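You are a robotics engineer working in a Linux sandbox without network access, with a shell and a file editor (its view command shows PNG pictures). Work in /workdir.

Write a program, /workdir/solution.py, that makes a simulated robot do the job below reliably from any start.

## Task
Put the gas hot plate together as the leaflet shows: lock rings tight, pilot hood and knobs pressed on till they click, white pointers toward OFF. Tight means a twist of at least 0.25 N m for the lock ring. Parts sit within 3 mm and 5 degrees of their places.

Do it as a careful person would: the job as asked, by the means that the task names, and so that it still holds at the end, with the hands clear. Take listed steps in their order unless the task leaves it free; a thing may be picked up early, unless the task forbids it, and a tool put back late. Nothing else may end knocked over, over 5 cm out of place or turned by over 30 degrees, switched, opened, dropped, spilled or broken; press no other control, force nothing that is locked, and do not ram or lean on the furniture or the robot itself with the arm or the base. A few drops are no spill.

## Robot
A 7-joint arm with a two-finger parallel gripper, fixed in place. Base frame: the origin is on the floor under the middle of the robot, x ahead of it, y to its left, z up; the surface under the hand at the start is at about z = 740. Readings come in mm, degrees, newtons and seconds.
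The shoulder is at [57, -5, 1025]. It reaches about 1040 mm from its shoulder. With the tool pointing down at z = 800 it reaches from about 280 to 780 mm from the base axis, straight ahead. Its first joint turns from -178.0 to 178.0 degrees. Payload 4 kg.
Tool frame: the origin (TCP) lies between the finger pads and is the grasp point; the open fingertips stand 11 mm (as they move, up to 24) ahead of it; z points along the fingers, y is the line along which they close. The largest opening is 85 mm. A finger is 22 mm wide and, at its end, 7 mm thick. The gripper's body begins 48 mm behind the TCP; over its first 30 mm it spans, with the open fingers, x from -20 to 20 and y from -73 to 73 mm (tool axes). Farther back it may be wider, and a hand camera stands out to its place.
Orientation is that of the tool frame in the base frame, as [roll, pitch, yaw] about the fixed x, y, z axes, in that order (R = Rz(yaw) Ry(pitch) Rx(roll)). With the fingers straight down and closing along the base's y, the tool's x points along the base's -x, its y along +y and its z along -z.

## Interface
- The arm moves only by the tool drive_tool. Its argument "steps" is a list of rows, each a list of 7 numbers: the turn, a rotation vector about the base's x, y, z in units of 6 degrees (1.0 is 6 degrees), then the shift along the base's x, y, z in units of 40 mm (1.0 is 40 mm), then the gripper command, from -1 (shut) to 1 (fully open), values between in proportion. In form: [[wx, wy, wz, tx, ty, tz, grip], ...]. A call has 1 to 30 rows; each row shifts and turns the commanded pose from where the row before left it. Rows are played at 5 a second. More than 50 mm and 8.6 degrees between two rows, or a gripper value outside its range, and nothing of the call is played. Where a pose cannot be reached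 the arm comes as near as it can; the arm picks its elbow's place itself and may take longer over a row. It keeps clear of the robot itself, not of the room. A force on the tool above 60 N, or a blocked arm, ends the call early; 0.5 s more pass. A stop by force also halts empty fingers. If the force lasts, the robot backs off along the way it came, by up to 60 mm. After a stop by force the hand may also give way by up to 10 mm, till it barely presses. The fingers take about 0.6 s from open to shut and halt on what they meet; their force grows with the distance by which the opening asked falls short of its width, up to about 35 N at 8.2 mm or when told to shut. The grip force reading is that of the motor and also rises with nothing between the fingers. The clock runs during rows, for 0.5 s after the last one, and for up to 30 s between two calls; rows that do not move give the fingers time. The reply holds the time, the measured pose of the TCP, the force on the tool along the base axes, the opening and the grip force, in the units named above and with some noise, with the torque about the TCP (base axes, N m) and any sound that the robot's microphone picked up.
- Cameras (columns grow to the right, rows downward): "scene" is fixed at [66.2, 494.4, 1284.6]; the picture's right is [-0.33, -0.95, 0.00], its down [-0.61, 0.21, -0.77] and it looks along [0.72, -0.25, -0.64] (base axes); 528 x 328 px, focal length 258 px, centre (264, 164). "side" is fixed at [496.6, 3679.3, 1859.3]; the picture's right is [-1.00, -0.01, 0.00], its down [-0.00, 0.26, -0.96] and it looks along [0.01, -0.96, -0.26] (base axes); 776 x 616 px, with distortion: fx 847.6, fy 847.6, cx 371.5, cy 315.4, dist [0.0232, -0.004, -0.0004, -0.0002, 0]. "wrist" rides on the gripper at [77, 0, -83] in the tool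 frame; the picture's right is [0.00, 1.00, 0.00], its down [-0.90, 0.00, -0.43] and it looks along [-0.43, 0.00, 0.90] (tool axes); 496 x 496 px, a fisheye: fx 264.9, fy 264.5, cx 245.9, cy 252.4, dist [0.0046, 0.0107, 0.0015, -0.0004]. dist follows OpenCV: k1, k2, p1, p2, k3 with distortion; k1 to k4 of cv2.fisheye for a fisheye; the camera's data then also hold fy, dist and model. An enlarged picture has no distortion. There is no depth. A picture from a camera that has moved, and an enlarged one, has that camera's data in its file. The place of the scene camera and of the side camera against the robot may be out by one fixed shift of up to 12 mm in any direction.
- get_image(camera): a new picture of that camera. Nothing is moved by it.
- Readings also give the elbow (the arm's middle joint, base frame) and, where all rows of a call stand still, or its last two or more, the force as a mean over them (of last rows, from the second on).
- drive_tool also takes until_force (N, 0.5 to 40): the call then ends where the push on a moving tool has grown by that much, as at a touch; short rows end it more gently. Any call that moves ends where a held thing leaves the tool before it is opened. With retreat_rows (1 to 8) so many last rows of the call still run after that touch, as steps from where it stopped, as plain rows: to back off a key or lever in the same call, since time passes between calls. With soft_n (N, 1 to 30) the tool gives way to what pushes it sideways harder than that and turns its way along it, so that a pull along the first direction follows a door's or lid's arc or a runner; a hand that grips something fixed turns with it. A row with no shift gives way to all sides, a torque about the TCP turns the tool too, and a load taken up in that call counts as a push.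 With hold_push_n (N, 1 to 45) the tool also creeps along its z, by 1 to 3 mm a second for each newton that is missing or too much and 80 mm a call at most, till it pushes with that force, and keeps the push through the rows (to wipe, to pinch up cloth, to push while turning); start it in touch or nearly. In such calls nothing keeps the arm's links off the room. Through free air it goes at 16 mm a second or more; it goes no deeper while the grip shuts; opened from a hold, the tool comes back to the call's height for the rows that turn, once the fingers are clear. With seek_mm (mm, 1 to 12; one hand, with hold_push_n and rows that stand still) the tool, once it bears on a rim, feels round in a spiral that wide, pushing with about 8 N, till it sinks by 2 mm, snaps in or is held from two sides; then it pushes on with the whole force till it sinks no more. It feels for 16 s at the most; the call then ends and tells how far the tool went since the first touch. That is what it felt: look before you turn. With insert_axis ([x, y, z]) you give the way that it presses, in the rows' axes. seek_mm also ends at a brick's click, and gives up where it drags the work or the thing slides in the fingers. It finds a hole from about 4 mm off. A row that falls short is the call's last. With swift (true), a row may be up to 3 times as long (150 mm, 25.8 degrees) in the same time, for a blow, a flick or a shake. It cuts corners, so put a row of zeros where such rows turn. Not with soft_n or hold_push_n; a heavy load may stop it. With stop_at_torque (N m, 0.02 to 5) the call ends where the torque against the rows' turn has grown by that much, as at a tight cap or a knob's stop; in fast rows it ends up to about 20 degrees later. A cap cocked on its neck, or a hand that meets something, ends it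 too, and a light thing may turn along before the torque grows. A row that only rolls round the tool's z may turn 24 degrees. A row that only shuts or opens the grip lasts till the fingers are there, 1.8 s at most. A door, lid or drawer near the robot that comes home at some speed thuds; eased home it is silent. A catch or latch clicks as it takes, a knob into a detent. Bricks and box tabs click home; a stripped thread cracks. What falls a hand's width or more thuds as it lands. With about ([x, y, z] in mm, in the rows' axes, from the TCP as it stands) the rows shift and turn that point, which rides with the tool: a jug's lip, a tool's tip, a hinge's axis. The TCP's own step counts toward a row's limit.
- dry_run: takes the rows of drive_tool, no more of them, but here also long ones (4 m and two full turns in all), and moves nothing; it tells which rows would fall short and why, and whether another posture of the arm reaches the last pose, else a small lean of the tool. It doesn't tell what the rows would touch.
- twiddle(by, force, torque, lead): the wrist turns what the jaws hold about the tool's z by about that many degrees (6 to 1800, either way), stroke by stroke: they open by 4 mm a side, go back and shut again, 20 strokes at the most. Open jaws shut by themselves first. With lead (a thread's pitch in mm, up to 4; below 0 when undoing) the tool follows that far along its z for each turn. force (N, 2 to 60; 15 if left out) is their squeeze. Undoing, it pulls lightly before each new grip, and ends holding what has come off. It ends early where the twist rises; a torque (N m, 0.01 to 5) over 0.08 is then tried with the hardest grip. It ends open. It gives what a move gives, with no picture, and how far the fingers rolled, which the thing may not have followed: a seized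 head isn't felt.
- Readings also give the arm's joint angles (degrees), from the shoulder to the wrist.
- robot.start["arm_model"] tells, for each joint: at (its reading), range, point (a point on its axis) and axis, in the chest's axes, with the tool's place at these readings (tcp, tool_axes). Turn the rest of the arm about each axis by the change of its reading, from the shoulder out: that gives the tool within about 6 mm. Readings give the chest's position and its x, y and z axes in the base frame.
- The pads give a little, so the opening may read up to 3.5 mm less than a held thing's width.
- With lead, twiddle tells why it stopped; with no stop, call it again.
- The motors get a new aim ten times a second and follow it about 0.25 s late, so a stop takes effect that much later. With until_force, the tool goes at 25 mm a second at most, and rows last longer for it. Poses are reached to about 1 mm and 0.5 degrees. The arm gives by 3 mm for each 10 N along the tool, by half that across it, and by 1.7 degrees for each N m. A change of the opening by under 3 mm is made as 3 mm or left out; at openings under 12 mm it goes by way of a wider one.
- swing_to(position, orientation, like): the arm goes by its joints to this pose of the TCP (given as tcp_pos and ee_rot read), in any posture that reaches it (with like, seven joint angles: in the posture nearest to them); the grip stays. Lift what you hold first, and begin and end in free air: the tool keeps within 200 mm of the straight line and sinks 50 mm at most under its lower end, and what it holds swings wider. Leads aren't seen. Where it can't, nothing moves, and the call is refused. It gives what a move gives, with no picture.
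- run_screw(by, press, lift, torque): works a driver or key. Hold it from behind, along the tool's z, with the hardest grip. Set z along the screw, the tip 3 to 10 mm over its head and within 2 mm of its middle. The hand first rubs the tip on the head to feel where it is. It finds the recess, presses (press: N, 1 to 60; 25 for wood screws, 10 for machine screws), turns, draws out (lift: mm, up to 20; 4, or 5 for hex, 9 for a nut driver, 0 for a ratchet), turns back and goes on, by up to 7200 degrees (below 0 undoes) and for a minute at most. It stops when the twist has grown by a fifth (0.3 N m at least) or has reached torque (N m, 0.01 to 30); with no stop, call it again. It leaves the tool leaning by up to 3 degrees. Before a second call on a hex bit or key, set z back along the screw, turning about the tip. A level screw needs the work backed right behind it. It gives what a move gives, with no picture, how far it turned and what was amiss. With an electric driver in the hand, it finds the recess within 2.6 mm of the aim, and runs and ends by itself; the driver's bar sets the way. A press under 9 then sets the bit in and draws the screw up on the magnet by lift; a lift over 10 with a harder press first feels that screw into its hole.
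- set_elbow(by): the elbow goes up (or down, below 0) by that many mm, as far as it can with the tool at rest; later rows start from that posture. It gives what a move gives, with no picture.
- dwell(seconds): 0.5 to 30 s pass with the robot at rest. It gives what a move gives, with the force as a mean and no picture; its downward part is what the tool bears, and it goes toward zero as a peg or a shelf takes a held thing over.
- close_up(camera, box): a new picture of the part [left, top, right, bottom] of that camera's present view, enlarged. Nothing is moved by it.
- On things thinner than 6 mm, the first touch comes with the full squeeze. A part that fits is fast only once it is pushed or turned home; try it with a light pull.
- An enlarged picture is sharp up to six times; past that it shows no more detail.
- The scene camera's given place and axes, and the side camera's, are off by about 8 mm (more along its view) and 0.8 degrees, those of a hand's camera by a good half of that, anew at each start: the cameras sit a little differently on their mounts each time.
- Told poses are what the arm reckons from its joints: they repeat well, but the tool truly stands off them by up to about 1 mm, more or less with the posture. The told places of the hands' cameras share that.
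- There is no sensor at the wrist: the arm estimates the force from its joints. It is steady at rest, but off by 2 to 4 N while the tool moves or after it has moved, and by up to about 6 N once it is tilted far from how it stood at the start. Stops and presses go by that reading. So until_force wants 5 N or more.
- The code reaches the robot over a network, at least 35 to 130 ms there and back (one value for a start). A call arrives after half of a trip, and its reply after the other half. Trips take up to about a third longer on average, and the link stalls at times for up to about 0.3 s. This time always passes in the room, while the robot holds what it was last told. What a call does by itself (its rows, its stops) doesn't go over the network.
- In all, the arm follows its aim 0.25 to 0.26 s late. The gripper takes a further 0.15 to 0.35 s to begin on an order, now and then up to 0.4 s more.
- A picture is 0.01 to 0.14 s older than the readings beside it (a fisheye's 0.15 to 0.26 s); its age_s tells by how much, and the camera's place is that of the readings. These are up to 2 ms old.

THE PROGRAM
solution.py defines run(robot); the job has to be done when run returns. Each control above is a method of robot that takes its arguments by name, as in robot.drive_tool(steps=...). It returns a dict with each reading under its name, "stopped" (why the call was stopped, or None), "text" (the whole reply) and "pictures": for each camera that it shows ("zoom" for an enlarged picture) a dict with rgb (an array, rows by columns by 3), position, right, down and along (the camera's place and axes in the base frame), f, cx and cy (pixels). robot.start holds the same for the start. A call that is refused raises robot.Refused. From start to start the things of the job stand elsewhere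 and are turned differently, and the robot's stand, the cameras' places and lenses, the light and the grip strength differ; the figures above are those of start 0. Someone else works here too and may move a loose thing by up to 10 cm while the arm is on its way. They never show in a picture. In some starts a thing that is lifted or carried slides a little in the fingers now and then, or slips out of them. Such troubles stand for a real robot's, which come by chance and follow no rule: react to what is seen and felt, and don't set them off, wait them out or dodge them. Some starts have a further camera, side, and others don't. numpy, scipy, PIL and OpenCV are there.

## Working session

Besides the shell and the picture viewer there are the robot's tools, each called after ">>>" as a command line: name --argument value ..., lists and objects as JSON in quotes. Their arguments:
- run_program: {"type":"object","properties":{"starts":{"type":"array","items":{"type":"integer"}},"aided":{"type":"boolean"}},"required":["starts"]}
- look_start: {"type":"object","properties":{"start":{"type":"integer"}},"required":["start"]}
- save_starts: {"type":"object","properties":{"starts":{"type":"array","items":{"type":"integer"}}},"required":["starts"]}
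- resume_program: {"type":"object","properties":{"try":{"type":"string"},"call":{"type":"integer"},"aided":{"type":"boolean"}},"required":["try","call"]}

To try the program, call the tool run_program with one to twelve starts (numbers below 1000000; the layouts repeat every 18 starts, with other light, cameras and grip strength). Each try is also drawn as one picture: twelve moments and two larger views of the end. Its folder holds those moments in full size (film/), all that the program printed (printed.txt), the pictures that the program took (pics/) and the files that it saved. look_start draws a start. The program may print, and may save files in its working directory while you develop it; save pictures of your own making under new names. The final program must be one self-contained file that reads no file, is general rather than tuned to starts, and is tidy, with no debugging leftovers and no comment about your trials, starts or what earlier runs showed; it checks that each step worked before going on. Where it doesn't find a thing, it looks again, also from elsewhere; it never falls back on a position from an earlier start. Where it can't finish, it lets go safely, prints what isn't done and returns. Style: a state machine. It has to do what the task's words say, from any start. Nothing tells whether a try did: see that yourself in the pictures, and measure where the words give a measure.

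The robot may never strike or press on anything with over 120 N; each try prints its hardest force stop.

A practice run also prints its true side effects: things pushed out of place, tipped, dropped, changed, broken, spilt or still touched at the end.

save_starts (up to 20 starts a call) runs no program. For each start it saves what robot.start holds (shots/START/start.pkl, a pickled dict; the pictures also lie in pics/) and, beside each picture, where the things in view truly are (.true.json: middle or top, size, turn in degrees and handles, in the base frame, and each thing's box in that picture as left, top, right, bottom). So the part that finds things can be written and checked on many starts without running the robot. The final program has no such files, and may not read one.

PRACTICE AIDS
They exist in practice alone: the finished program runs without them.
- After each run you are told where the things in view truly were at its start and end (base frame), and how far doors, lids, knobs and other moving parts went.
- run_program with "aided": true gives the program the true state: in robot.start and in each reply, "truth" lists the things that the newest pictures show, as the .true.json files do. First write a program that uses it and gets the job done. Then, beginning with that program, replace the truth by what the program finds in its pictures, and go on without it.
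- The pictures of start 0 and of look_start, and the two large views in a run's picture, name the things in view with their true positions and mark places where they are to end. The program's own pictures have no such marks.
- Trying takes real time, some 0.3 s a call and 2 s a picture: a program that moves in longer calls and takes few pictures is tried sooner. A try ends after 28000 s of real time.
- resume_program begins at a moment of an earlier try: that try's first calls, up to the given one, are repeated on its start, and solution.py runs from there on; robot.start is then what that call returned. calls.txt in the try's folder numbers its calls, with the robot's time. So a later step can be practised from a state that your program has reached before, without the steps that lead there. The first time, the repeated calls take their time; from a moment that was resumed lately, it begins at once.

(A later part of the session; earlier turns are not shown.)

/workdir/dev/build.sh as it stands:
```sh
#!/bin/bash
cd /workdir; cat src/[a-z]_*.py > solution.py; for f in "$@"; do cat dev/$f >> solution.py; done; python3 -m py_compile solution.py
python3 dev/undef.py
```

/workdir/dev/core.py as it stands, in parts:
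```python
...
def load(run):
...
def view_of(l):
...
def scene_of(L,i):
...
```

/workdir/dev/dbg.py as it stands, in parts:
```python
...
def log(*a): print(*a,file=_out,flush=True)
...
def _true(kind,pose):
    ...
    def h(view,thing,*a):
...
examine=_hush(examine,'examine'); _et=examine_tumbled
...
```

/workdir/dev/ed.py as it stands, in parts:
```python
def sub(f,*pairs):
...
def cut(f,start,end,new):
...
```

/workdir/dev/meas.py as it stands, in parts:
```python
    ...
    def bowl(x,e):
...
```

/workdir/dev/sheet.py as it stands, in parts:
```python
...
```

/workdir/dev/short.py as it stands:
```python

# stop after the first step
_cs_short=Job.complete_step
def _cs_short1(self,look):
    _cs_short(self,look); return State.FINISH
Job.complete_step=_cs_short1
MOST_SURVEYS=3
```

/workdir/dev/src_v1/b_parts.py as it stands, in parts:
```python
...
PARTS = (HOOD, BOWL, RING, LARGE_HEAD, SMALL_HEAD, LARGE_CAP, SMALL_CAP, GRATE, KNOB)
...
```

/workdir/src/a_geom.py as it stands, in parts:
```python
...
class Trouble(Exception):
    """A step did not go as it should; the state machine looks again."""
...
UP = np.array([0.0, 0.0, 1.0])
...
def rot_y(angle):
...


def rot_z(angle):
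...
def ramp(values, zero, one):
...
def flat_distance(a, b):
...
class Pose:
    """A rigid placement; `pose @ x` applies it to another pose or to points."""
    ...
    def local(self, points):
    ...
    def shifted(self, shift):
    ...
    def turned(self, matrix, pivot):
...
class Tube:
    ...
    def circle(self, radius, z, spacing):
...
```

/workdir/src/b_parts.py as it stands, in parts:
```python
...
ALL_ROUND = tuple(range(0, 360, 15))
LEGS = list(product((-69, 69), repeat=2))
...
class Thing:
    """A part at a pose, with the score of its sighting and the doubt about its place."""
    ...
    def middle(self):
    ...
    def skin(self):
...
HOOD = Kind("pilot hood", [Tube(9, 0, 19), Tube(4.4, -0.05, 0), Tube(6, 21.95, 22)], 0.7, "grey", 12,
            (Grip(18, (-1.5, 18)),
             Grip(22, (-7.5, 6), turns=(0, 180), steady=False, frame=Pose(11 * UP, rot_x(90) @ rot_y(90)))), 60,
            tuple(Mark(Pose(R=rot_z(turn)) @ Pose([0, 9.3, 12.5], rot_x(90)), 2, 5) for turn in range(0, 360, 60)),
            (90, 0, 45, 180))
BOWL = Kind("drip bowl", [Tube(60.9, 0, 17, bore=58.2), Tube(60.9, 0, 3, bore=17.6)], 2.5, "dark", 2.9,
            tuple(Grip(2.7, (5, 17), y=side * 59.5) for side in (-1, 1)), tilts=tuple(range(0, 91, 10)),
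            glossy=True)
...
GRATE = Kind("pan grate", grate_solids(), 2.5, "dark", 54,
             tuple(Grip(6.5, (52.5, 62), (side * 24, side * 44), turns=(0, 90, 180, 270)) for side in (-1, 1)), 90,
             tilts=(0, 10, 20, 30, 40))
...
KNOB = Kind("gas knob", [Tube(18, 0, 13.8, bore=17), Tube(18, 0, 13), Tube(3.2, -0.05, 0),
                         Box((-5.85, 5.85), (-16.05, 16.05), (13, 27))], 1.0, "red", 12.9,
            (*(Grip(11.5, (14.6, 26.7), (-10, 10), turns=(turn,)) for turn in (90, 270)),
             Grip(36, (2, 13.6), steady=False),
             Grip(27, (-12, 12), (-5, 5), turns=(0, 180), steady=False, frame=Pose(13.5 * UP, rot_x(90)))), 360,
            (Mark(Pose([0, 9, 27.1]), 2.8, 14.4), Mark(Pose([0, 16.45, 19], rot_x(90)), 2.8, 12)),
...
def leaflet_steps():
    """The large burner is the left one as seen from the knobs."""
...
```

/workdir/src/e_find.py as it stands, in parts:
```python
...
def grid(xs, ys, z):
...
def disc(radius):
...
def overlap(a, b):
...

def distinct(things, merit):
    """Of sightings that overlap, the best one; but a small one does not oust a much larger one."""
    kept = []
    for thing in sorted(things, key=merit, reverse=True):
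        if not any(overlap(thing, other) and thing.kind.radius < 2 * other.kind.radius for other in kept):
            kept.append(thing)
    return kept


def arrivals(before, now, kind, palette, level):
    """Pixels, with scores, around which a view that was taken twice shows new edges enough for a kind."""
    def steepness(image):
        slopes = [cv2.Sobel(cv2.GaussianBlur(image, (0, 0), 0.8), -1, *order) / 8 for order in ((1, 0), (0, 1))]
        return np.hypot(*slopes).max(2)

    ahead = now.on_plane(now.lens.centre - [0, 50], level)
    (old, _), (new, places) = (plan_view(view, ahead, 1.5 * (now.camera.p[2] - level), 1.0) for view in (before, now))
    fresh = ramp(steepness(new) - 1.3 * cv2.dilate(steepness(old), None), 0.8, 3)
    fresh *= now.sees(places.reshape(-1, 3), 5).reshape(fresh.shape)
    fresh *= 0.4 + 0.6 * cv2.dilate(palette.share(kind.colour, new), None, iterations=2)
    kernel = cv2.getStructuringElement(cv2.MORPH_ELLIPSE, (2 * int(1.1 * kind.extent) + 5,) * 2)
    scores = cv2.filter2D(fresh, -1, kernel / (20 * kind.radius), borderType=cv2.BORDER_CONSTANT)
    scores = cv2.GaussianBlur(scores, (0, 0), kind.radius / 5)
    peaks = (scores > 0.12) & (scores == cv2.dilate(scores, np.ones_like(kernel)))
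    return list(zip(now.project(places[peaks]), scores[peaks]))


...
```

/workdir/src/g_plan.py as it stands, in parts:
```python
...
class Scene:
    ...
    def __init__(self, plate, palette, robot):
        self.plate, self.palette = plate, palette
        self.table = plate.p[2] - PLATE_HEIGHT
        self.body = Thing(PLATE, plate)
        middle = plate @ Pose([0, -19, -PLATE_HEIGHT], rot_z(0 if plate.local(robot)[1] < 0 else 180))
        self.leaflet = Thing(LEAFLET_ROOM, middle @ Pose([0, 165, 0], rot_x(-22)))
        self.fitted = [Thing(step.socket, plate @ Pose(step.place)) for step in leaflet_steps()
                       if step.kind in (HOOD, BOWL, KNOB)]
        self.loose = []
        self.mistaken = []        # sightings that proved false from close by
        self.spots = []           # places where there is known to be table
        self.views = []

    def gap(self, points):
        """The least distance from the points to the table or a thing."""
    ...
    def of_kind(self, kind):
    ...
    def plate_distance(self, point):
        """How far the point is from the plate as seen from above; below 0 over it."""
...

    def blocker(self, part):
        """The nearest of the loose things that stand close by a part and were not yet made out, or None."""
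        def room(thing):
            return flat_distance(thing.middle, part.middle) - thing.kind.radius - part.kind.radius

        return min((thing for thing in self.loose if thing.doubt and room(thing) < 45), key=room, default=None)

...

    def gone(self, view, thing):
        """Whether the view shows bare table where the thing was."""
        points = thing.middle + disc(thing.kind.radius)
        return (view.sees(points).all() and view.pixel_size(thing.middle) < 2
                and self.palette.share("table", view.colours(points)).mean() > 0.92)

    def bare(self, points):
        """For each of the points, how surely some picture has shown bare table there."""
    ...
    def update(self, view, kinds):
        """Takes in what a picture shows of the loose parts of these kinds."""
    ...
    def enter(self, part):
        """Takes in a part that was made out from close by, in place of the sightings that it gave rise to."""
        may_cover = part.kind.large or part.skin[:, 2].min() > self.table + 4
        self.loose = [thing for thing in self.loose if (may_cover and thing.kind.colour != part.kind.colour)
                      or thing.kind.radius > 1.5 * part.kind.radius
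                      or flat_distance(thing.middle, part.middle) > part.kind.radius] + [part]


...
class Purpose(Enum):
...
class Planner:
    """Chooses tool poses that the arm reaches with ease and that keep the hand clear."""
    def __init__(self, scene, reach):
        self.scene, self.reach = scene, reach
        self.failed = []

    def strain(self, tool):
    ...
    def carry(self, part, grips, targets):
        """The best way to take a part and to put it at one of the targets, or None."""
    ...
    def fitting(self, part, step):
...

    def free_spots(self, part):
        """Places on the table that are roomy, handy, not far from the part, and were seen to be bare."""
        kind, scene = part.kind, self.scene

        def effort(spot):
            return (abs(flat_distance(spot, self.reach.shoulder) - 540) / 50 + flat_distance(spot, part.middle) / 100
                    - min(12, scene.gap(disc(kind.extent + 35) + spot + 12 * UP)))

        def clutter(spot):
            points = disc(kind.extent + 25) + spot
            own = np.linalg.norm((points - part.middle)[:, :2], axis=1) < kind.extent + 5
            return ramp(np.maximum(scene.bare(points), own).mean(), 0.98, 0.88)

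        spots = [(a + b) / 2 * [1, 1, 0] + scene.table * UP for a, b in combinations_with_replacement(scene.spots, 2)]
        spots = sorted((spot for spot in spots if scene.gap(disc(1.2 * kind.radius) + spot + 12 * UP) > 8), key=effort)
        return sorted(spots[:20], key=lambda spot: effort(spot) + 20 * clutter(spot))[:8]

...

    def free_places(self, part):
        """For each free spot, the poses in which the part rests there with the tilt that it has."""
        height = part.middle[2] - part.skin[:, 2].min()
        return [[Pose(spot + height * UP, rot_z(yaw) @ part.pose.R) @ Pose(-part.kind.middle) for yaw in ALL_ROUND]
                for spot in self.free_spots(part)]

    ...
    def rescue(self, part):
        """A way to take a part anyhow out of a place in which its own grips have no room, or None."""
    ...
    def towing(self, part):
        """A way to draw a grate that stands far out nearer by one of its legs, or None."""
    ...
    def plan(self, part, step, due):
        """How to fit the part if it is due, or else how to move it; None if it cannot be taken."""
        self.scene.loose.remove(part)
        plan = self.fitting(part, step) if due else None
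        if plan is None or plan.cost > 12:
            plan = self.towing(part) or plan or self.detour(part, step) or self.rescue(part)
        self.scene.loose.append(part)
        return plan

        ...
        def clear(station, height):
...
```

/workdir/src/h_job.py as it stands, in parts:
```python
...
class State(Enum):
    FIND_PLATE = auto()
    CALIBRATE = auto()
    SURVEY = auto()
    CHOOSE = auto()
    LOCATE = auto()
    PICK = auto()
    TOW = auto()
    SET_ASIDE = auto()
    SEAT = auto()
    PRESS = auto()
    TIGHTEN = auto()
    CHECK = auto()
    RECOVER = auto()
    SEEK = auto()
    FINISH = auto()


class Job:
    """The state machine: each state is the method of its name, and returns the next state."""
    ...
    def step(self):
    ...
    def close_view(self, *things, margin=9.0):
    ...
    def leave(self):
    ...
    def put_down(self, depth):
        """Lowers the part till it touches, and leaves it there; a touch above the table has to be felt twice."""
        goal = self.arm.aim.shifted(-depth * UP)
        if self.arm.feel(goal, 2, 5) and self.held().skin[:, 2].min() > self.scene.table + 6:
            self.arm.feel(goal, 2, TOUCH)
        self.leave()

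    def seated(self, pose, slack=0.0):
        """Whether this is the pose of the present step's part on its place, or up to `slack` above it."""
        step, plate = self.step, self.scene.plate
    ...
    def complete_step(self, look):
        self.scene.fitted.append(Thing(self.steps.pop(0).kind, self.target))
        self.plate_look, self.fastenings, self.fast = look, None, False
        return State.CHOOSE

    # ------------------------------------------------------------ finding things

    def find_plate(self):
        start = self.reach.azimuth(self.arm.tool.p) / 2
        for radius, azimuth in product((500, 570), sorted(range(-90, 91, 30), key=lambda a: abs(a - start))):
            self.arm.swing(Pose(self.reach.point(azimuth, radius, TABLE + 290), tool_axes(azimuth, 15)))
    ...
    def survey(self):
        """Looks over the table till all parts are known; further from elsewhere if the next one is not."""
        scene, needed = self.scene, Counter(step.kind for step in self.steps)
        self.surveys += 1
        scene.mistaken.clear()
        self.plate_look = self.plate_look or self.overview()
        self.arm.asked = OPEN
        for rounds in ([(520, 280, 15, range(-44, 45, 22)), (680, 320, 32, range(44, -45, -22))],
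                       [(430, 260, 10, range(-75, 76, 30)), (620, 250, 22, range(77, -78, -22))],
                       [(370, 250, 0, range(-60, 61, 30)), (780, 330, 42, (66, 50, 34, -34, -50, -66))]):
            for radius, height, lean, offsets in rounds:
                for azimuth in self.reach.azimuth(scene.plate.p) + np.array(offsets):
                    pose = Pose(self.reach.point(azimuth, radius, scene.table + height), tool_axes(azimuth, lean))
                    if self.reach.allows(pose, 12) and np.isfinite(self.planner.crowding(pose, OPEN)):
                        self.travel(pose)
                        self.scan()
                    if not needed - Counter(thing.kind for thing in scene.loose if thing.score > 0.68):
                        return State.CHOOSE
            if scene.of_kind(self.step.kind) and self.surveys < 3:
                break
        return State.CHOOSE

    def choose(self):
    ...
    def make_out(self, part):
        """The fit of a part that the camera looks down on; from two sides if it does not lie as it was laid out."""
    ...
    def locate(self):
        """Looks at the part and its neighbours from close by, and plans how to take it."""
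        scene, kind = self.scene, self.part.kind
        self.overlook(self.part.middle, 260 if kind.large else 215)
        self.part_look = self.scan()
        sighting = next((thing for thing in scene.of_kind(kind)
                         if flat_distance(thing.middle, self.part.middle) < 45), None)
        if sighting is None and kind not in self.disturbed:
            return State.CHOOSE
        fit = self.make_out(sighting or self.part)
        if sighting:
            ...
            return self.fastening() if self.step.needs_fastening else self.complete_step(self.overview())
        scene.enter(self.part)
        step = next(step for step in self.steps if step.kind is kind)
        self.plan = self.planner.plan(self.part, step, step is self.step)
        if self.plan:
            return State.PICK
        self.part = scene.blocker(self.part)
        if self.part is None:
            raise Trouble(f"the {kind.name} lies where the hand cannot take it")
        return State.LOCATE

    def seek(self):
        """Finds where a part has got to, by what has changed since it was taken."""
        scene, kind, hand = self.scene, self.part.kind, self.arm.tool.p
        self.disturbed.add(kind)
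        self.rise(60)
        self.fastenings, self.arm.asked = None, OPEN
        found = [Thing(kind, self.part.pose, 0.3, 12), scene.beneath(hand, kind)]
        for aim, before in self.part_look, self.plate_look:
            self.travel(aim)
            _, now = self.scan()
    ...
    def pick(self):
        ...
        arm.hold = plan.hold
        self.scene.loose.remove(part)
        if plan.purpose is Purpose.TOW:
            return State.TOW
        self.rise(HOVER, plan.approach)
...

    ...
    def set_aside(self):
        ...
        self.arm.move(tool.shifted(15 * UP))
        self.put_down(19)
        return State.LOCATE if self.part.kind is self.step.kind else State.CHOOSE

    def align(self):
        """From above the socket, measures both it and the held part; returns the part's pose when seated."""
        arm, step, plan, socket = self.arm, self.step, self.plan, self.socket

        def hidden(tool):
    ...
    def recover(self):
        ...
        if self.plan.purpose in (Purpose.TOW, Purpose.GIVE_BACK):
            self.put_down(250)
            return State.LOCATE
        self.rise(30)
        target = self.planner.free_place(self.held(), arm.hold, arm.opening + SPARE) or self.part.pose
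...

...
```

View /tmp/s.png

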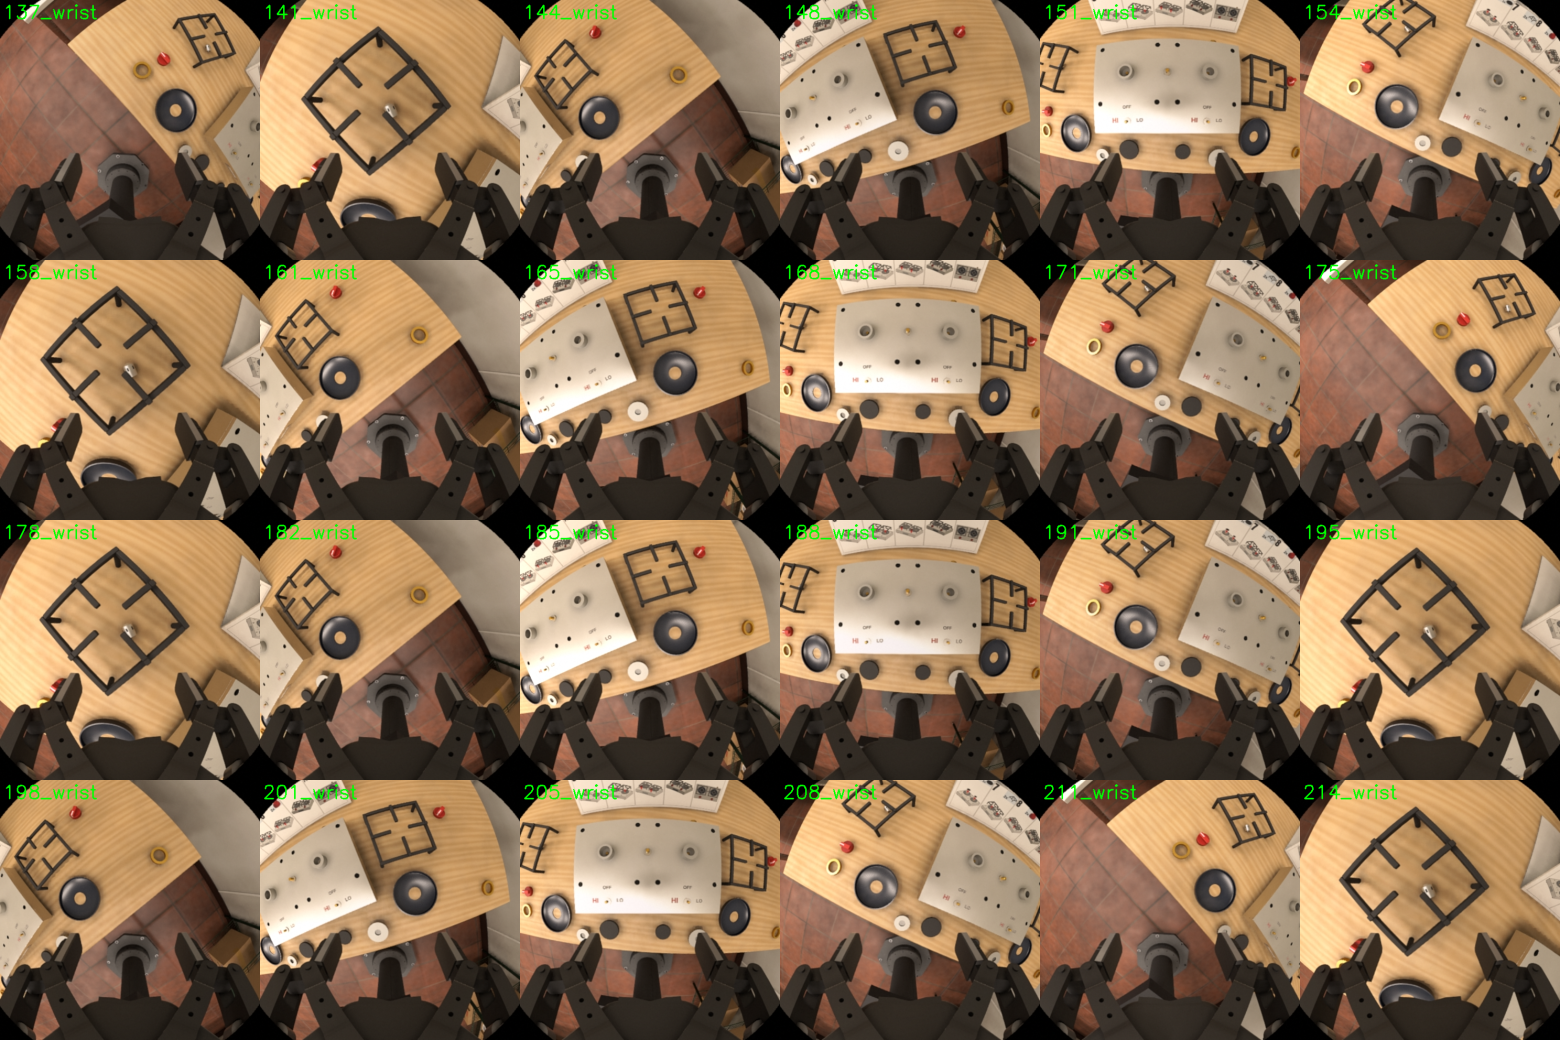

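```bash
cd /workdir/dev; cat ed.py; cp -r ../src ../src_v2; for d in ../runs/*; do [ -f $d/log.pkl ] && echo -n "$(basename $d) "; done; cat drop.py; cat wall.py
```

```text
def sub(f,*pairs):
    p='/workdir/'+(f if '/' in f else 'src/'+f); s=open(p).read()
    for a,b in zip(pairs[::2],pairs[1::2]):
        if s.count(a)!=1: print('!!! MATCHES',s.count(a),f,a[:70])
        s=s.replace(a,b)
    open(p,'w').write(s)
def cut(f,start,end,new):
    p='/workdir/'+(f if '/' in f else 'src/'+f); s=open(p).read(); a=s.index(start); b=s.index(end,a+1) if end else len(s)
    open(p,'w').write(s[:a]+new+s[b:])
003_start0 004_start0 005_start0 005_start1 005_start10 005_start4 006_start1 007_start1 008_start1 010_start10 010_start13 010_start15 010_start16 010_start2 010_start5 010_start8 010_start9 011_start19 012_start1 013_start18 013_start20 013_start22 013_start24 013_start27 013_start31 015_start19 015_start20 015_start22 015_start31 016_start18 016_start22 016_start27 017_start18 017_start22 017_start24 017_start27 018_start19 018_start20 018_start27 019_start19 019_start22 019_start27 019_start31 020_start42 020_start45 020_start47 020_start48 020_start50 020_start53 021_start36 021_start37 021_start38 021_start39 021_start40 021_start41 021_start43 021_start44 021_start46 021_start49 021_start51 021_start52 022_start58 022_start64 022_start67 022_start71 024_start73 024_start77 024_start80 024_start86 027_start114 027_start115 030_start100 030_start103 030_start105 030_start110 030_start112 030_start114 030_start115 030_start117 031_start115 032_start103 032_start112 032_start114 032_start115 033_start100 033_start103 033_start105 033_start112 036_start126 036_start133 
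# ---- forced drops, to practise the recovery
_rng=[None]; _dropped=set(); _count=Counter(); _fuse=[None]
DROP_SHARE=1.0
_call2=Arm.call
def _dropcall(self,control,**a):
    j=_job[0]
    if control=='drive_tool' and self.hold is not None and j.scene and _tag[0][:4]=='seat' and len(j.steps) not in _dropped:
        if _rng[0] is None: _rng[0]=np.random.default_rng(int(abs(j.scene.plate.p[0])*1000)+SEED)
        _dropped.add(len(j.steps)); rows=a['steps']
        if _rng[0].random()<DROP_SHARE and any(w in j.step.kind.name for w in DROP_KINDS):
            k=int(_rng[0].integers(0,len(rows)+1)); wide=min(1,(self.opening+14)/42.5-1)
            a['steps']=rows[:k]+[[*r[:6],wide] for r in rows[k:k+1]][:1]
            a['steps']=a['steps'][:27]+[[0,0,0,0,0,0,wide]]*2
            _call2(self,control,**a); r=_call2(self,control,steps=[[0,0,0,0,0,.4,wide],[0,0,0,0,0,.4,wide],[0,0,0,0,0,0,wide],[0,0,0,0,0,0,-1.0]]); r=_call2(self,"dwell",seconds=1.0)
            log('   DROPPED',j.step.kind.name,'at',self.tool.p,'row',k,'of',len(rows)); return r
    return _call2(self,control,**a)
Arm.call=_dropcall
_choose=Job.choose
def _dchoose(self):
    _count[len(self.steps)]+=1
    if self.steps and (_count[len(self.steps)]>10 or self.surveys>2):
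        log('GIVEUP',self.step.kind.name); self.steps.pop(0); self.suspects=[]; self.surveys=0
    return _choose(self)
Job.choose=_dchoose
MOST_TROUBLES,MOST_STATES=60,400
SEED=5; DROP_KINDS=[""]; FLIP_FIRST=False
_locate=Job.locate
def _dlocate(self):
    if FLIP_FIRST and len(self.steps)==10 and 10 not in _dropped and self.part.kind is RING:
        _dropped.add(10); self.part=Thing(RING,RING.turned_over(self.part.pose),.9,3); log('   DROPPED flipring at')
    return _locate(self)
Job.locate=_dlocate

# ---- parts let go next to the plate's walls
_rngw=[None]; _done=set(); _count=Counter(); _seat=Job.seat
def _wseat(self):
    k=self.step.kind; arm=self.arm; sc=self.scene
    if k.large or len(self.steps) in _done: return _seat(self)
    _done.add(len(self.steps))
    if _rngw[0] is None: _rngw[0]=np.random.default_rng(int(abs(sc.plate.p[0])*1000)+1)
    g=_rngw[0]; front=-1 if sc.plate.local(self.reach.shoulder)[1]<0 else 1
    for _ in range(300):
        side=g.choice([0,0,1,-1]); gap=k.radius+g.uniform(1,6)
        loc=[side*(180+gap),g.uniform(-110,40),0] if side else [g.uniform(-170,170),(-140-gap) if front<0 else 88+gap,0]
        inward=sc.plate.R@([-side,0,0] if side else [0,-front,0])
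        R=rot_z(bearing(inward))@rot_x(g.choice([-40,-25,25,40]))@rot_y(-g.uniform(15,30))@FLIP
        tool=Pose(R=R); held=Thing(k,tool@arm.hold); p=sc.plate@loc
        tool=tool.shifted([p[0]-held.middle[0],p[1]-held.middle[1],sc.table+g.uniform(15,40)-held.skin[:,2].min()])
        if np.isfinite(self.planner.strain(tool)+self.planner.crowding(tool,arm.opening+14)) and sc.gap(tool@arm.hold@k.skin)>1 and all(flat_distance(t.middle,p)>t.kind.radius+k.radius+25 for t in sc.loose): break
    else: log('NOWALL'); return _seat(self)
    self.travel(tool.shifted(70*UP)); arm.move(tool,12); arm.hold=None; arm.grip(arm.opening+14); arm.rest()
    log('   DROPPED',k.name,'at',np.round(loc)); arm.move(tool.shifted(70*UP),12)
    return State.SEEK
Job.seat=_wseat
_choose=Job.choose
def _dchoose(self):
    _count[len(self.steps)]+=1
    if self.steps and (_count[len(self.steps)]>7 or self.surveys>2):
        log('GIVEUP',self.step.kind.name); self.steps.pop(0); self.suspects=[]; self.surveys=0
    return _choose(self)
Job.choose=_dchoose
_res=Planner.rescue
def _dres(self,part):
    r=_res(self,part); log('   RESCUE',r is not None); return r
Planner.rescue=_dres
MOST_TROUBLES,MOST_STATES=60,400
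```

```bash
cd /workdir/dev; cat > t5.py <<'E'
from core import *
import sys
RUNS='021_start36 021_start37 021_start38 021_start39 021_start40 021_start41 020_start42 021_start43 021_start44 020_start45 021_start46 020_start47 020_start48 021_start49 020_start50 021_start51 021_start52 020_start53'.split()
def first(run):
    L=load(run); i=next(l['i'] for l in L if l['tag'].startswith('locate')); return L,i
if __name__=='__main__':
  ims=[]
  for run in RUNS:
    L,i=first(run); sc,reach=scene_of(L,i+1); pl=Planner(sc,reach)
    P=grid(range(1100,-1,-5),range(900,-901,-5),sc.table); b=np.concatenate([sc.bare(P[k:k+20000]) for k in range(0,len(P),20000)]).reshape(221,361)
    im=np.dstack([b*200]*3).astype(np.uint8).copy()
    def px(p): return (int((900-p[1])/5),int((1100-p[0])/5))
    cv2.circle(im,px(reach.shoulder),int(820/5),(0,0,255),1)
    for t in sc.loose+[sc.body,sc.leaflet]:
        for p in t.skin[::3]: cv2.circle(im,px(p),0,(255,0,0),-1)
    for g in sc.of_kind(GRATE):
        sc.loose.remove(g); h=Thing(HOOD,g.pose); sc.loose.append(h)
        S=pl.free_spots(g); print(run,len(S),end=' | ')
        for s in S: cv2.circle(im,px(s),2,(0,255,0),-1)
        sc.loose.remove(h); sc.loose.append(g)
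    ims.append(im)
  cv2.imwrite('/tmp/s.png',np.vstack([np.hstack(ims[k:k+3]) for k in range(0,18,3)])[...,::-1])
E
time python3 t5.py
```

```text
021_start36 1 | 021_start36 0 | 021_start37 0 | 021_start37 0 | 021_start38 0 | 021_start38 0 | 021_start39 0 | 021_start39 0 | 021_start40 0 | 021_start40 0 | 021_start41 1 | 021_start41 0 | 020_start42 0 | 020_start42 0 | 021_start43 1 | 021_start43 0 | 021_start44 0 | 021_start44 0 | 020_start45 0 | 020_start45 0 | 021_start46 1 | 021_start46 0 | 020_start47 0 | 020_start47 0 | 020_start48 1 | 020_start48 1 | 021_start49 0 | 021_start49 0 | 020_start50 0 | 020_start50 0 | 021_start51 1 | 021_start51 0 | 021_start52 0 | 021_start52 1 | 020_start53 0 | 020_start53 0 | 
real	0m31.834s
user	0m30.664s
sys	0m0.801s
```

View /tmp/s.png

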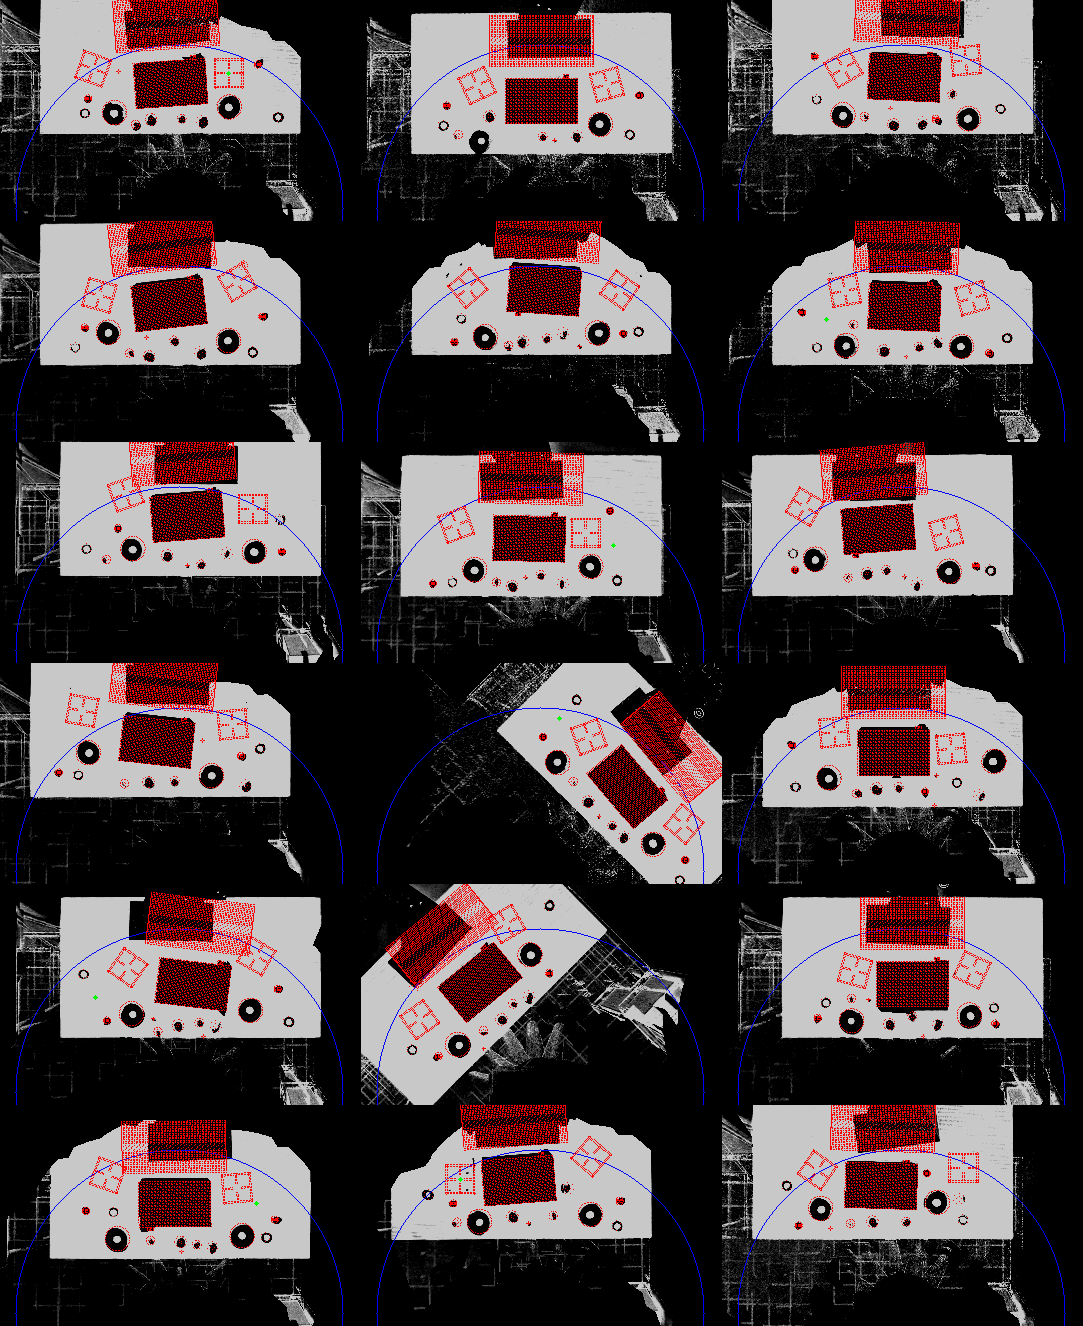

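```bash
cd /workdir/dev; python3 - <<'E'
from ed import *
cut('e_find.py','def distinct(','def arrivals(','''def among(thing, others):
    return any(other.kind is thing.kind and overlap(thing, other) for other in others)


def clash(a, b):
    """Whether two things cannot both be there; under a grate there is room for the other parts."""
    return overlap(a, b) and (a.kind is GRATE) == (b.kind is GRATE)


def distinct(things, merit):
    """Of things that clash, the best; but none ousts a much larger one, or a much smaller one that is sure."""
    def ousts(other, thing):
        ratio = thing.kind.radius / other.kind.radius
        return clash(thing, other) and ratio < 2 and (ratio > 0.5 or thing.doubt > 0)

    kept = []
    for thing in sorted(things, key=merit, reverse=True):
        if not any(ousts(other, thing) for other in kept):
            kept.append(thing)
    return kept


''')
cut('g_plan.py','    def blocker(','    def gone(','''    def neighbours(self, part, within):
        """The loose things that leave less than so much room around a part, the nearest first."""
        def room(thing):
            return flat_distance(thing.middle, part.middle) - thing.kind.radius - part.kind.radius

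        return sorted((thing for thing in self.loose if thing is not part and room(thing) < within), key=room)

    def covers(self, part):
        """The loose grates that stand over a part."""
        return [grate for grate in self.of_kind(GRATE) if part.kind is not GRATE
                and np.abs(grate.pose.local(part.middle)[:2]).max() < GRATE.radius + part.kind.radius / 2]

    def movable(self, things):
        """The first of the things that is not known to be stuck, or None."""
        return next((thing for thing in things if not among(thing, self.stuck)), None)

    def plausible(self, thing):
        x, y, _ = self.leaflet.pose.local(thing.middle)
        return self.plate_distance(thing.middle) > 5 and (abs(x) > 240 or y < -10) and not among(thing, self.mistaken)

''')
sub('g_plan.py',
'''        self.spots = []           # places where there is known to be table
''','''        self.stuck = []           # parts that cannot be taken till another is moved
        self.spots = []           # places where there is known to be table
''',
'''                      or thing.kind.radius > 1.5 * part.kind.radius
''','''                      or thing.kind.radius > 1.5 * part.kind.radius or not clash(thing, part)
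''',
'''        self.failed = []
''','''        self.failed = []          # tool poses at which something went wrong
        self.used = []            # places where a part was set aside
''')
cut('g_plan.py','    def free_spots(','    def free_places(','''    def effort(self, part, spot):
        """What speaks against a spot for putting a part aside, leaving out how much room there is."""
        return (abs(flat_distance(spot, self.reach.shoulder) - 540) / 50 + flat_distance(spot, part.middle) / 100
                + 6 * sum(flat_distance(spot, used) < 40 for used in self.used))

    def free_spots(self, part):
        """Places on the table that are roomy, handy, not far from the part, and were seen to be bare."""
        kind, scene = part.kind, self.scene

        def room(spot, radius):
            return min(12, *(scene.gap(disc(radius) + spot + height * UP) for height in (12, GRATE.level)))

        def effort(spot):
            return self.effort(part, spot) - room(spot, kind.extent + 35)

        def clutter(spot):
            points = disc(kind.extent + 25) + spot
            own = np.linalg.norm((points - part.middle)[:, :2], axis=1) < kind.extent + 5
            return ramp(np.maximum(scene.bare(points), own).mean(), 0.98, 0.88)

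        spots = [(a + b) / 2 * [1, 1, 0] + scene.table * UP for a, b in combinations_with_replacement(scene.spots, 2)]
        spots = sorted((spot for spot in spots if room(spot, 1.2 * kind.radius) > 8), key=effort)
        return sorted(spots[:20], key=lambda spot: effort(spot) + 20 * clutter(spot))[:8]

    def handiest(self, step, choices):
        """Of each list of poses, those from which the part is easy to fit; the better lists move up."""
        ranked = []
        for rank, poses in enumerate(choices):
            plans = [self.fitting(Thing(step.kind, pose), step) for pose in poses]
            costs = np.array([plan.cost if plan else np.inf for plan in plans])
            ranked.append((costs.min() + 1.5 * rank, list(compress(poses, costs < costs.min() + 3))))
        return [poses for _, poses in sorted(ranked, key=lambda entry: entry[0])]

    def detour(self, part, step):
        """A way to put the part down where it can be fitted from, or else more upright, or else with more room."""
        kind, spots = part.kind, self.free_spots(part)
        tilts = [kind.tilts[0], *(tilt for tilt in (45, 65, 75, 90) if tilt < part.pose.tilt - 15), part.pose.tilt]
        for tilt in tilts:
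            height = -((kind.skin - kind.middle) @ rot_y(tilt)[2]).min()
            choices = [[Pose(spot + height * UP, rot_z(yaw) @ rot_y(tilt)) @ Pose(-kind.middle)
                        for yaw in range(0, 360, 30)] for spot in spots]
            if tilt == kind.tilts[0] and kind.symmetry:
                choices = self.handiest(step, choices)
            for poses in choices:
                targets = [pose @ Pose(R=rot_z(roll)) for pose in poses for roll in (ALL_ROUND if tilt else [0])]
                plan = self.carry(part, kind.grips, targets)
                if plan:
                    return replace(plan, purpose=Purpose.SET_ASIDE)
        return None

    def uncovering(self, part):
        """A way to take a grate away from the stuck parts, or None; it may then stand over others."""
        scene, ticks = self.scene, range(-300, 301, 25)
        if part.kind is not GRATE or not scene.stuck:
            return None

        def effort(spot):
            covered = [thing for thing in scene.loose if overlap(Thing(GRATE, Pose(spot)), thing)]
            return self.effort(part, spot) + 5 * sum(thing.kind is not KNOB for thing in covered)

        feet = np.vstack([disc(18)[::3] + [*at, 0] for at in LEGS])
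        spots = [spot for spot in grid(ticks, ticks, scene.table) + part.middle * [1, 1, 0]
                 if scene.plate_distance(spot) > GRATE.radius and flat_distance(spot, self.reach.shoulder) < 850
                 and all(flat_distance(spot, thing.middle) > 125 + thing.kind.radius for thing in scene.stuck)]
        for spot, yaw in product(sorted(spots, key=effort), (0, 22, 45, 68)):
            pose = Pose(spot, rot_z(yaw))
            if scene.gap(pose @ GRATE.skin + 9 * UP) > 7 and scene.bare(pose @ feet).mean() > 0.95:
                plan = self.carry(part, GRATE.grips, [pose @ Pose(R=rot_z(turn)) for turn in range(0, 360, 90)])
                if plan:
                    return replace(plan, purpose=Purpose.SET_ASIDE)
        return None

''')
sub('g_plan.py','''            plan = self.towing(part) or plan or self.detour(part, step) or self.rescue(part)
''','''            plan = self.towing(part) or plan or self.uncovering(part) or self.detour(part, step) or self.rescue(part)
''')
sub('a_geom.py','from itertools import combinations_with_replacement, product','from itertools import combinations_with_replacement, compress, product')
E
head -20 ../src/a_geom.py
```

```text
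!!! MATCHES 0 a_geom.py from itertools import combinations_with_replacement, product
"""Assembles the two-burner gas hot plate in the order of its leaflet.

Lengths are in mm and angles in degrees, in the base frame unless said otherwise.
"""
from collections import Counter
from copy import copy
from dataclasses import dataclass, replace
from enum import Enum, auto
from functools import lru_cache
from itertools import combinations, combinations_with_replacement, product

import cv2
import numpy as np
from scipy.optimize import least_squares
from scipy.spatial.transform import Rotation


class Trouble(Exception):
    """A step did not go as it should; the state machine looks again."""
```

```bash
cd /workdir/dev; python3 - <<'E'
from ed import *
sub('a_geom.py','combinations_with_replacement, product','combinations_with_replacement, compress, product')
sub('h_job.py',
'''    LOCATE = auto()
''','''    LOCATE = auto()
    PREPARE = auto()
''',
'''        """Looks at the part and its neighbours from close by, and plans how to take it."""
''','''        """Looks at the part from close by; a grate that stands over it has to go first."""
''',
'''            return State.CHOOSE
        fit = self.make_out(sighting or self.part)
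''','''            return State.CHOOSE
        if sighting and (cover := scene.movable(scene.covers(sighting))):
            scene.stuck.append(sighting)
            self.part = cover
            return State.LOCATE
        fit = self.make_out(sighting or self.part)
''',
'''        scene.enter(self.part)
        step = next(step for step in self.steps if step.kind is kind)
        self.plan = self.planner.plan(self.part, step, step is self.step)
        if self.plan:
            return State.PICK
        self.part = scene.blocker(self.part)
        if self.part is None:
            raise Trouble(f"the {kind.name} lies where the hand cannot take it")
        return State.LOCATE
''','''        scene.enter(self.part)
        return State.PREPARE

    def prepare(self):
        """Measures what lies next to the part and plans how to take it; else turns to what is in the way."""
        scene, part = self.scene, self.part
        for thing in scene.neighbours(part, 12):
            if thing.doubt and (fit := examine(self.close_view(thing), thing, scene.table)).support > 0.55:
                thing.pose, thing.doubt = fit.pose, 0
        step = next(step for step in self.steps if step.kind is part.kind)
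        self.plan = self.planner.plan(part, step, step is self.step)
        if self.plan:
            return State.PICK
        scene.stuck.append(part)
        self.part = scene.movable(scene.neighbours(part, 45))
        if self.part is None:
            raise Trouble(f"the {part.kind.name} lies where the hand cannot take it")
        return State.LOCATE
''',
'''        self.scene.loose.remove(part)
        if plan.purpose''','''        self.scene.loose.remove(part)
        self.scene.stuck.clear()
        if plan.purpose''',
'''        self.leave()
        return State.LOCATE

''','''        self.leave()
        return self.after_move()

''',
'''        self.put_down(19)
        return State.LOCATE if self.part.kind is self.step.kind else State.CHOOSE
''','''        self.put_down(19)
        self.planner.used.append(self.part.middle)
        return self.after_move()

    def after_move(self):
        return State.LOCATE if self.part.kind is self.step.kind else State.CHOOSE
''',
'''            self.put_down(250)
            return State.LOCATE
''','''            self.put_down(250)
            return self.after_move()
''',
'''        self.plate_look, self.fastenings, self.fast = look, None, False
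''','''        self.planner.used.clear()
        self.plate_look, self.fastenings, self.fast = look, None, False
''',
'''            if scene.of_kind(self.step.kind) and self.surveys < 3:
                break
        return State.CHOOSE
''','''            if scene.of_kind(kind) and self.surveys < 3:
                break
        if not scene.of_kind(kind):
            self.disturbed.add(kind)
            self.suspects = [Thing(kind, bowl.pose, 0.1, 45) for bowl in scene.of_kind(BOWL)]
        return State.CHOOSE
''',
'''        """Looks over the table till all parts are known; further from elsewhere if the next one is not."""
        scene, needed = self.scene, Counter(step.kind for step in self.steps)
''','''        """Looks over the table till all parts are known; if the next one is not, from elsewhere and in the bowls."""
        scene, kind, needed = self.scene, self.step.kind, Counter(step.kind for step in self.steps)
''')
E
./build.sh dbg.py short.py; cat > t6.py <<'E'
from t5 import *
import time
for run in RUNS[int(sys.argv[1])::2]:
    L,i=first(run); sc,reach=scene_of(L,i+1); pl=Planner(sc,reach); out=[]
    out.append('covered %d near %d'%(sum(bool(sc.covers(t)) for t in sc.loose),sum(bool(sc.neighbours(t,12)) for t in sc.loose)))
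    step=next(s for s in leaflet_steps() if s.kind is GRATE)
    for g in sc.of_kind(GRATE):
        g.doubt=0; h=Thing(HOOD,g.pose@Pose([25,10,0]),.8,3); sc.loose.append(h); sc.stuck=[h]; t=time.time()
        p=pl.plan(g,step,False)
        out.append(f'{p.purpose.name} {p.cost:.0f} d{flat_distance(p.target.p,h.middle):.0f} over {[t.kind.name.split()[-1] for t in sc.loose if t is not g and overlap(t,Thing(GRATE,p.target))]} {time.time()-t:.0f}s' if p else f'NONE {time.time()-t:.0f}s')
        sc.loose.remove(h)
    print(run,*out,sep=' | ',flush=True)
E
(timeout 550 python3 t6.py 0 & timeout 550 python3 t6.py 1; wait)
```

```text
021_start37 | covered 0 near 0 | SET_ASIDE 1 d138 over [] 0s | SET_ASIDE 1 d147 over [] 0s
021_start36 | covered 0 near 0 | SET_ASIDE 6 d135 over ['knob'] 0s | SET_ASIDE 1 d262 over [] 0s
021_start39 | covered 1 near 2 | SET_ASIDE 4 d169 over [] 0s | SET_ASIDE 4 d155 over ['knob'] 0s
021_start38 | covered 0 near 0 | SET_ASIDE 4 d178 over [] 0s | SET_ASIDE 2 d301 over [] 0s
021_start41 | covered 0 near 0 | SET_ASIDE 1 d152 over [] 0s | SET_ASIDE 2 d135 over [] 0s
021_start43 | covered 0 near 0 | SET_ASIDE 1 d219 over [] 0s | SET_ASIDE 2 d168 over [] 0s
021_start40 | covered 0 near 0 | SET_ASIDE 3 d152 over [] 0s | SET_ASIDE 3 d167 over [] 0s
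020_start42 | covered 0 near 0 | SET_ASIDE 3 d241 over ['knob'] 0s | SET_ASIDE 4 d175 over ['knob'] 0s
021_start44 | covered 0 near 0 | SET_ASIDE 1 d168 over ['knob'] 0s | TOW 5 d120 over [] 1s
021_start46 | covered 0 near 0 | SET_ASIDE 1 d242 over ['knob'] 0s | SET_ASIDE 2 d158 over ['knob'] 1s
020_start45 | covered 0 near 0 | SET_ASIDE 2 d199 over ['knob'] 0s | TOW 5 d74 over ['hood'] 3s
020_start48 | covered 0 near 0 | SET_ASIDE 1 d164 over [] 0s | SET_ASIDE 2 d154 over [] 0s
020_start47 | covered 0 near 0 | SET_ASIDE 2 d139 over [] 0s | SET_ASIDE 1 d137 over [] 0s
020_start50 | covered 0 near 0 | SET_ASIDE 1 d148 over [] 0s | SET_ASIDE 1 d288 over ['knob'] 0s
021_start52 | covered 0 near 0 | SET_ASIDE 3 d155 over ['knob'] 0s | SET_ASIDE 4 d160 over [] 0s
021_start49 | covered 0 near 0 | SET_ASIDE 1 d236 over ['knob'] 0s | SET_ASIDE 6 d295 over [] 1s
021_start51 | covered 0 near 0 | SET_ASIDE 1 d150 over [] 0s | SET_ASIDE 3 d225 over ['knob'] 0s
020_start53 | covered 0 near 0 | SET_ASIDE 3 d241 over [] 0s | SET_ASIDE 5 d243 over ['knob'] 0s
```

```bash
cd /workdir/dev; cat > t7.py <<'E'
from t5 import *
import time
for run in RUNS[int(sys.argv[1])::2]:
    L,i=first(run); sc,reach=scene_of(L,i+1); pl=Planner(sc,reach); out=[]
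    a,p,R,_=L[i+2]['st']['part']; part=Thing(HOOD,Pose(p,R)); sc.enter(part); step=leaflet_steps()[0]
    sc.loose.remove(part); f=pl.fitting(part,step); t=time.time(); d=pl.detour(part,step); dt=time.time()-t
    g=d and pl.fitting(Thing(HOOD,d.target),step)
    rob=[]
    if d:
        for dy,dx in (8,0),(-8,0),(0,4),(0,-4):
            q=pl.fitting(Thing(HOOD,d.target.turned(rot_z(dy),d.target@HOOD.middle).shifted(np.array([dx,dx,0]))),step); rob.append(round(q.cost) if q else None)
    # phantoms
    s2,_=scene_of(L,i+1); s2.loose=[]; s2.views=[]; ph=Counter()
    for l in L[:60]:
        if l['st'] and l['cam'].get('model')=='fisheye':
            s2.update(view_of(l),[k for k in PARTS if any(x[0]==k.name for x in l['st']['loose'])] or PARTS)
            for t_ in s2.loose:
                if t_.kind is not GRATE and any(overlap(t_,o) for o in s2.of_kind(GRATE)): ph[(t_.kind.name.split()[-1],*np.round(t_.middle[:2]/20).astype(int)*20,bool(s2.covers(t_)))]+=1
    print(run,'direct',f and round(f.cost),'detour',d and (round(d.cost),round(d.target.tilt),round(flat_distance(d.target.p,part.middle))),g and round(g.cost),rob,f'{dt:.0f}s',[(k[0],int(k[1]),int(k[2]),k[3],n) for k,n in ph.items()],flush=True)
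E
(timeout 570 python3 t7.py 0 & timeout 570 python3 t7.py 1; wait)
```

```text
021_start36 direct None detour (4, 90, 694) 14 [14, 14, 14, 14] 18s []
021_start37 direct 16 detour (1, 90, 269) 14 [14, 13, 14, 14] 19s []
021_start38 direct None detour (10, 90, 404) 17 [15, None, 19, 16] 19s [('cap', 700, 320, True, 3)]
021_start39 direct None detour (4, 90, 543) 14 [14, 14, 14, 14] 21s []
021_start40 direct 16 detour (1, 90, 350) 16 [15, 16, 16, 17] 20s [('cap', 780, -440, True, 6)]
021_start41 direct None detour (0, 90, 15) 14 [14, 14, 14, 14] 19s []
020_start42 direct None detour (0, 90, 39) 16 [17, 16, 16, 16] 20s []
021_start43 direct None detour (1, 90, 459) 14 [14, 14, 14, 14] 18s []
021_start44 direct 17 detour (2, 90, 63) 15 [21, 14, 17, 14] 21s []
020_start45 direct None detour (2, 90, 270) 14 [14, 14, 14, 14] 19s []
021_start46 direct 18 detour (0, 90, 24) 16 [17, 15, 16, 15] 19s []
020_start47 direct None detour (5, 90, 60) 15 [16, 16, 16, 15] 21s []
021_start49 direct 14 detour (4, 90, 645) 15 [15, 15, 15, 15] 17s []
020_start48 direct 13 detour (1, 90, 300) 14 [14, 16, 15, 14] 19s []
021_start51 direct None detour (0, 90, 408) 15 [16, 14, 15, 16] 18s []
020_start50 direct None detour (8, 90, 164) 16 [16, 17, 16, 18] 18s []
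020_start53 direct 16 detour (4, 90, 227) 15 [15, 15, 15, 15] 18s []
021_start52 direct None detour (0, 90, 60) 16 [15, 16, 15, 16] 20s []
```

```bash
cd /workdir/dev; cat > cover.py <<'E'

# ---- a grate is put over the part that is due; the hood is let go into a bowl
_cover=[None]; _cdone=set(); _count=Counter(); _g=[None]
_choose=Job.choose
def _cchoose(self):
    sc=self.scene; n=len(self.steps); _count[n]+=1
    if _g[0] is None: _g[0]=np.random.default_rng(int(abs(sc.plate.p[0])*1000)+2)
    if n<=4: return State.FINISH
    if _count[n]>9 or self.surveys>4:
        log('GIVEUP',self.step.kind.name); self.steps.pop(0); self.suspects=[]; self.surveys=0; return State.CHOOSE
    if n not in _cdone and n in COVER_AT and sc.of_kind(self.step.kind) and sc.of_kind(GRATE):
        _cdone.add(n); t=sc.of_kind(self.step.kind)[0]; _cover[0]=t
        self.part=min(sc.of_kind(GRATE),key=lambda g:flat_distance(g.middle,t.middle)); return State.LOCATE
    _cover[0]=None
    return _choose(self)
Job.choose=_cchoose
_plan=Planner.plan
def _cplan(self,part,step,due):
    t=_cover[0]; sc=self.scene
    if t is None or part.kind is not GRATE: return _plan(self,part,step,due)
    sc.loose.remove(part); p=None; feet=np.vstack([disc(14)[::3]+[*at,0] for at in LEGS])
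    for _ in range(600):
        pose=Pose([*t.middle[:2],sc.table],rot_z(_g[0].uniform(0,90)))@Pose([*_g[0].uniform(-70,70,2),0])
        if sc.gap(pose@GRATE.skin+9*UP)>5 and sc.bare(pose@feet).mean()>.95:
            p=self.carry(part,GRATE.grips,[pose@Pose(R=rot_z(a)) for a in range(0,360,90)])
            if p: p=replace(p,purpose=Purpose.SET_ASIDE); log('   COVER',t.kind.name,np.round(pose.local(t.middle))); break
    sc.loose.append(part)
    if p is None: log('NOCOVER'); _cover[0]=None; raise Trouble('no cover')
    return p
Planner.plan=_cplan
_sa=Job.set_aside
def _csa(self):
    r=_sa(self); t=_cover[0]
    if t is not None and self.part.kind is GRATE:
        _cover[0]=None; self.planner.used.clear(); self.surveys=0
        self.scene.loose=[o for o in self.scene.loose if o is not self.part and not (o.kind is t.kind and overlap(o,t))]
    return r
Job.set_aside=_csa
_sv=Job.survey
def _csv(self):
    r=_sv(self); log('   under',[(t.kind.name,round(t.score,2),_true(t.kind,t.pose)[:28]) for t in self.scene.loose if self.scene.covers(t)]); return r
Job.survey=_csv
COVER_AT=(13,12,10,8,6,5)
MOST_TROUBLES,MOST_STATES=60,400
E
./build.sh dbg.py cover.py
```

```text
(no output)
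```

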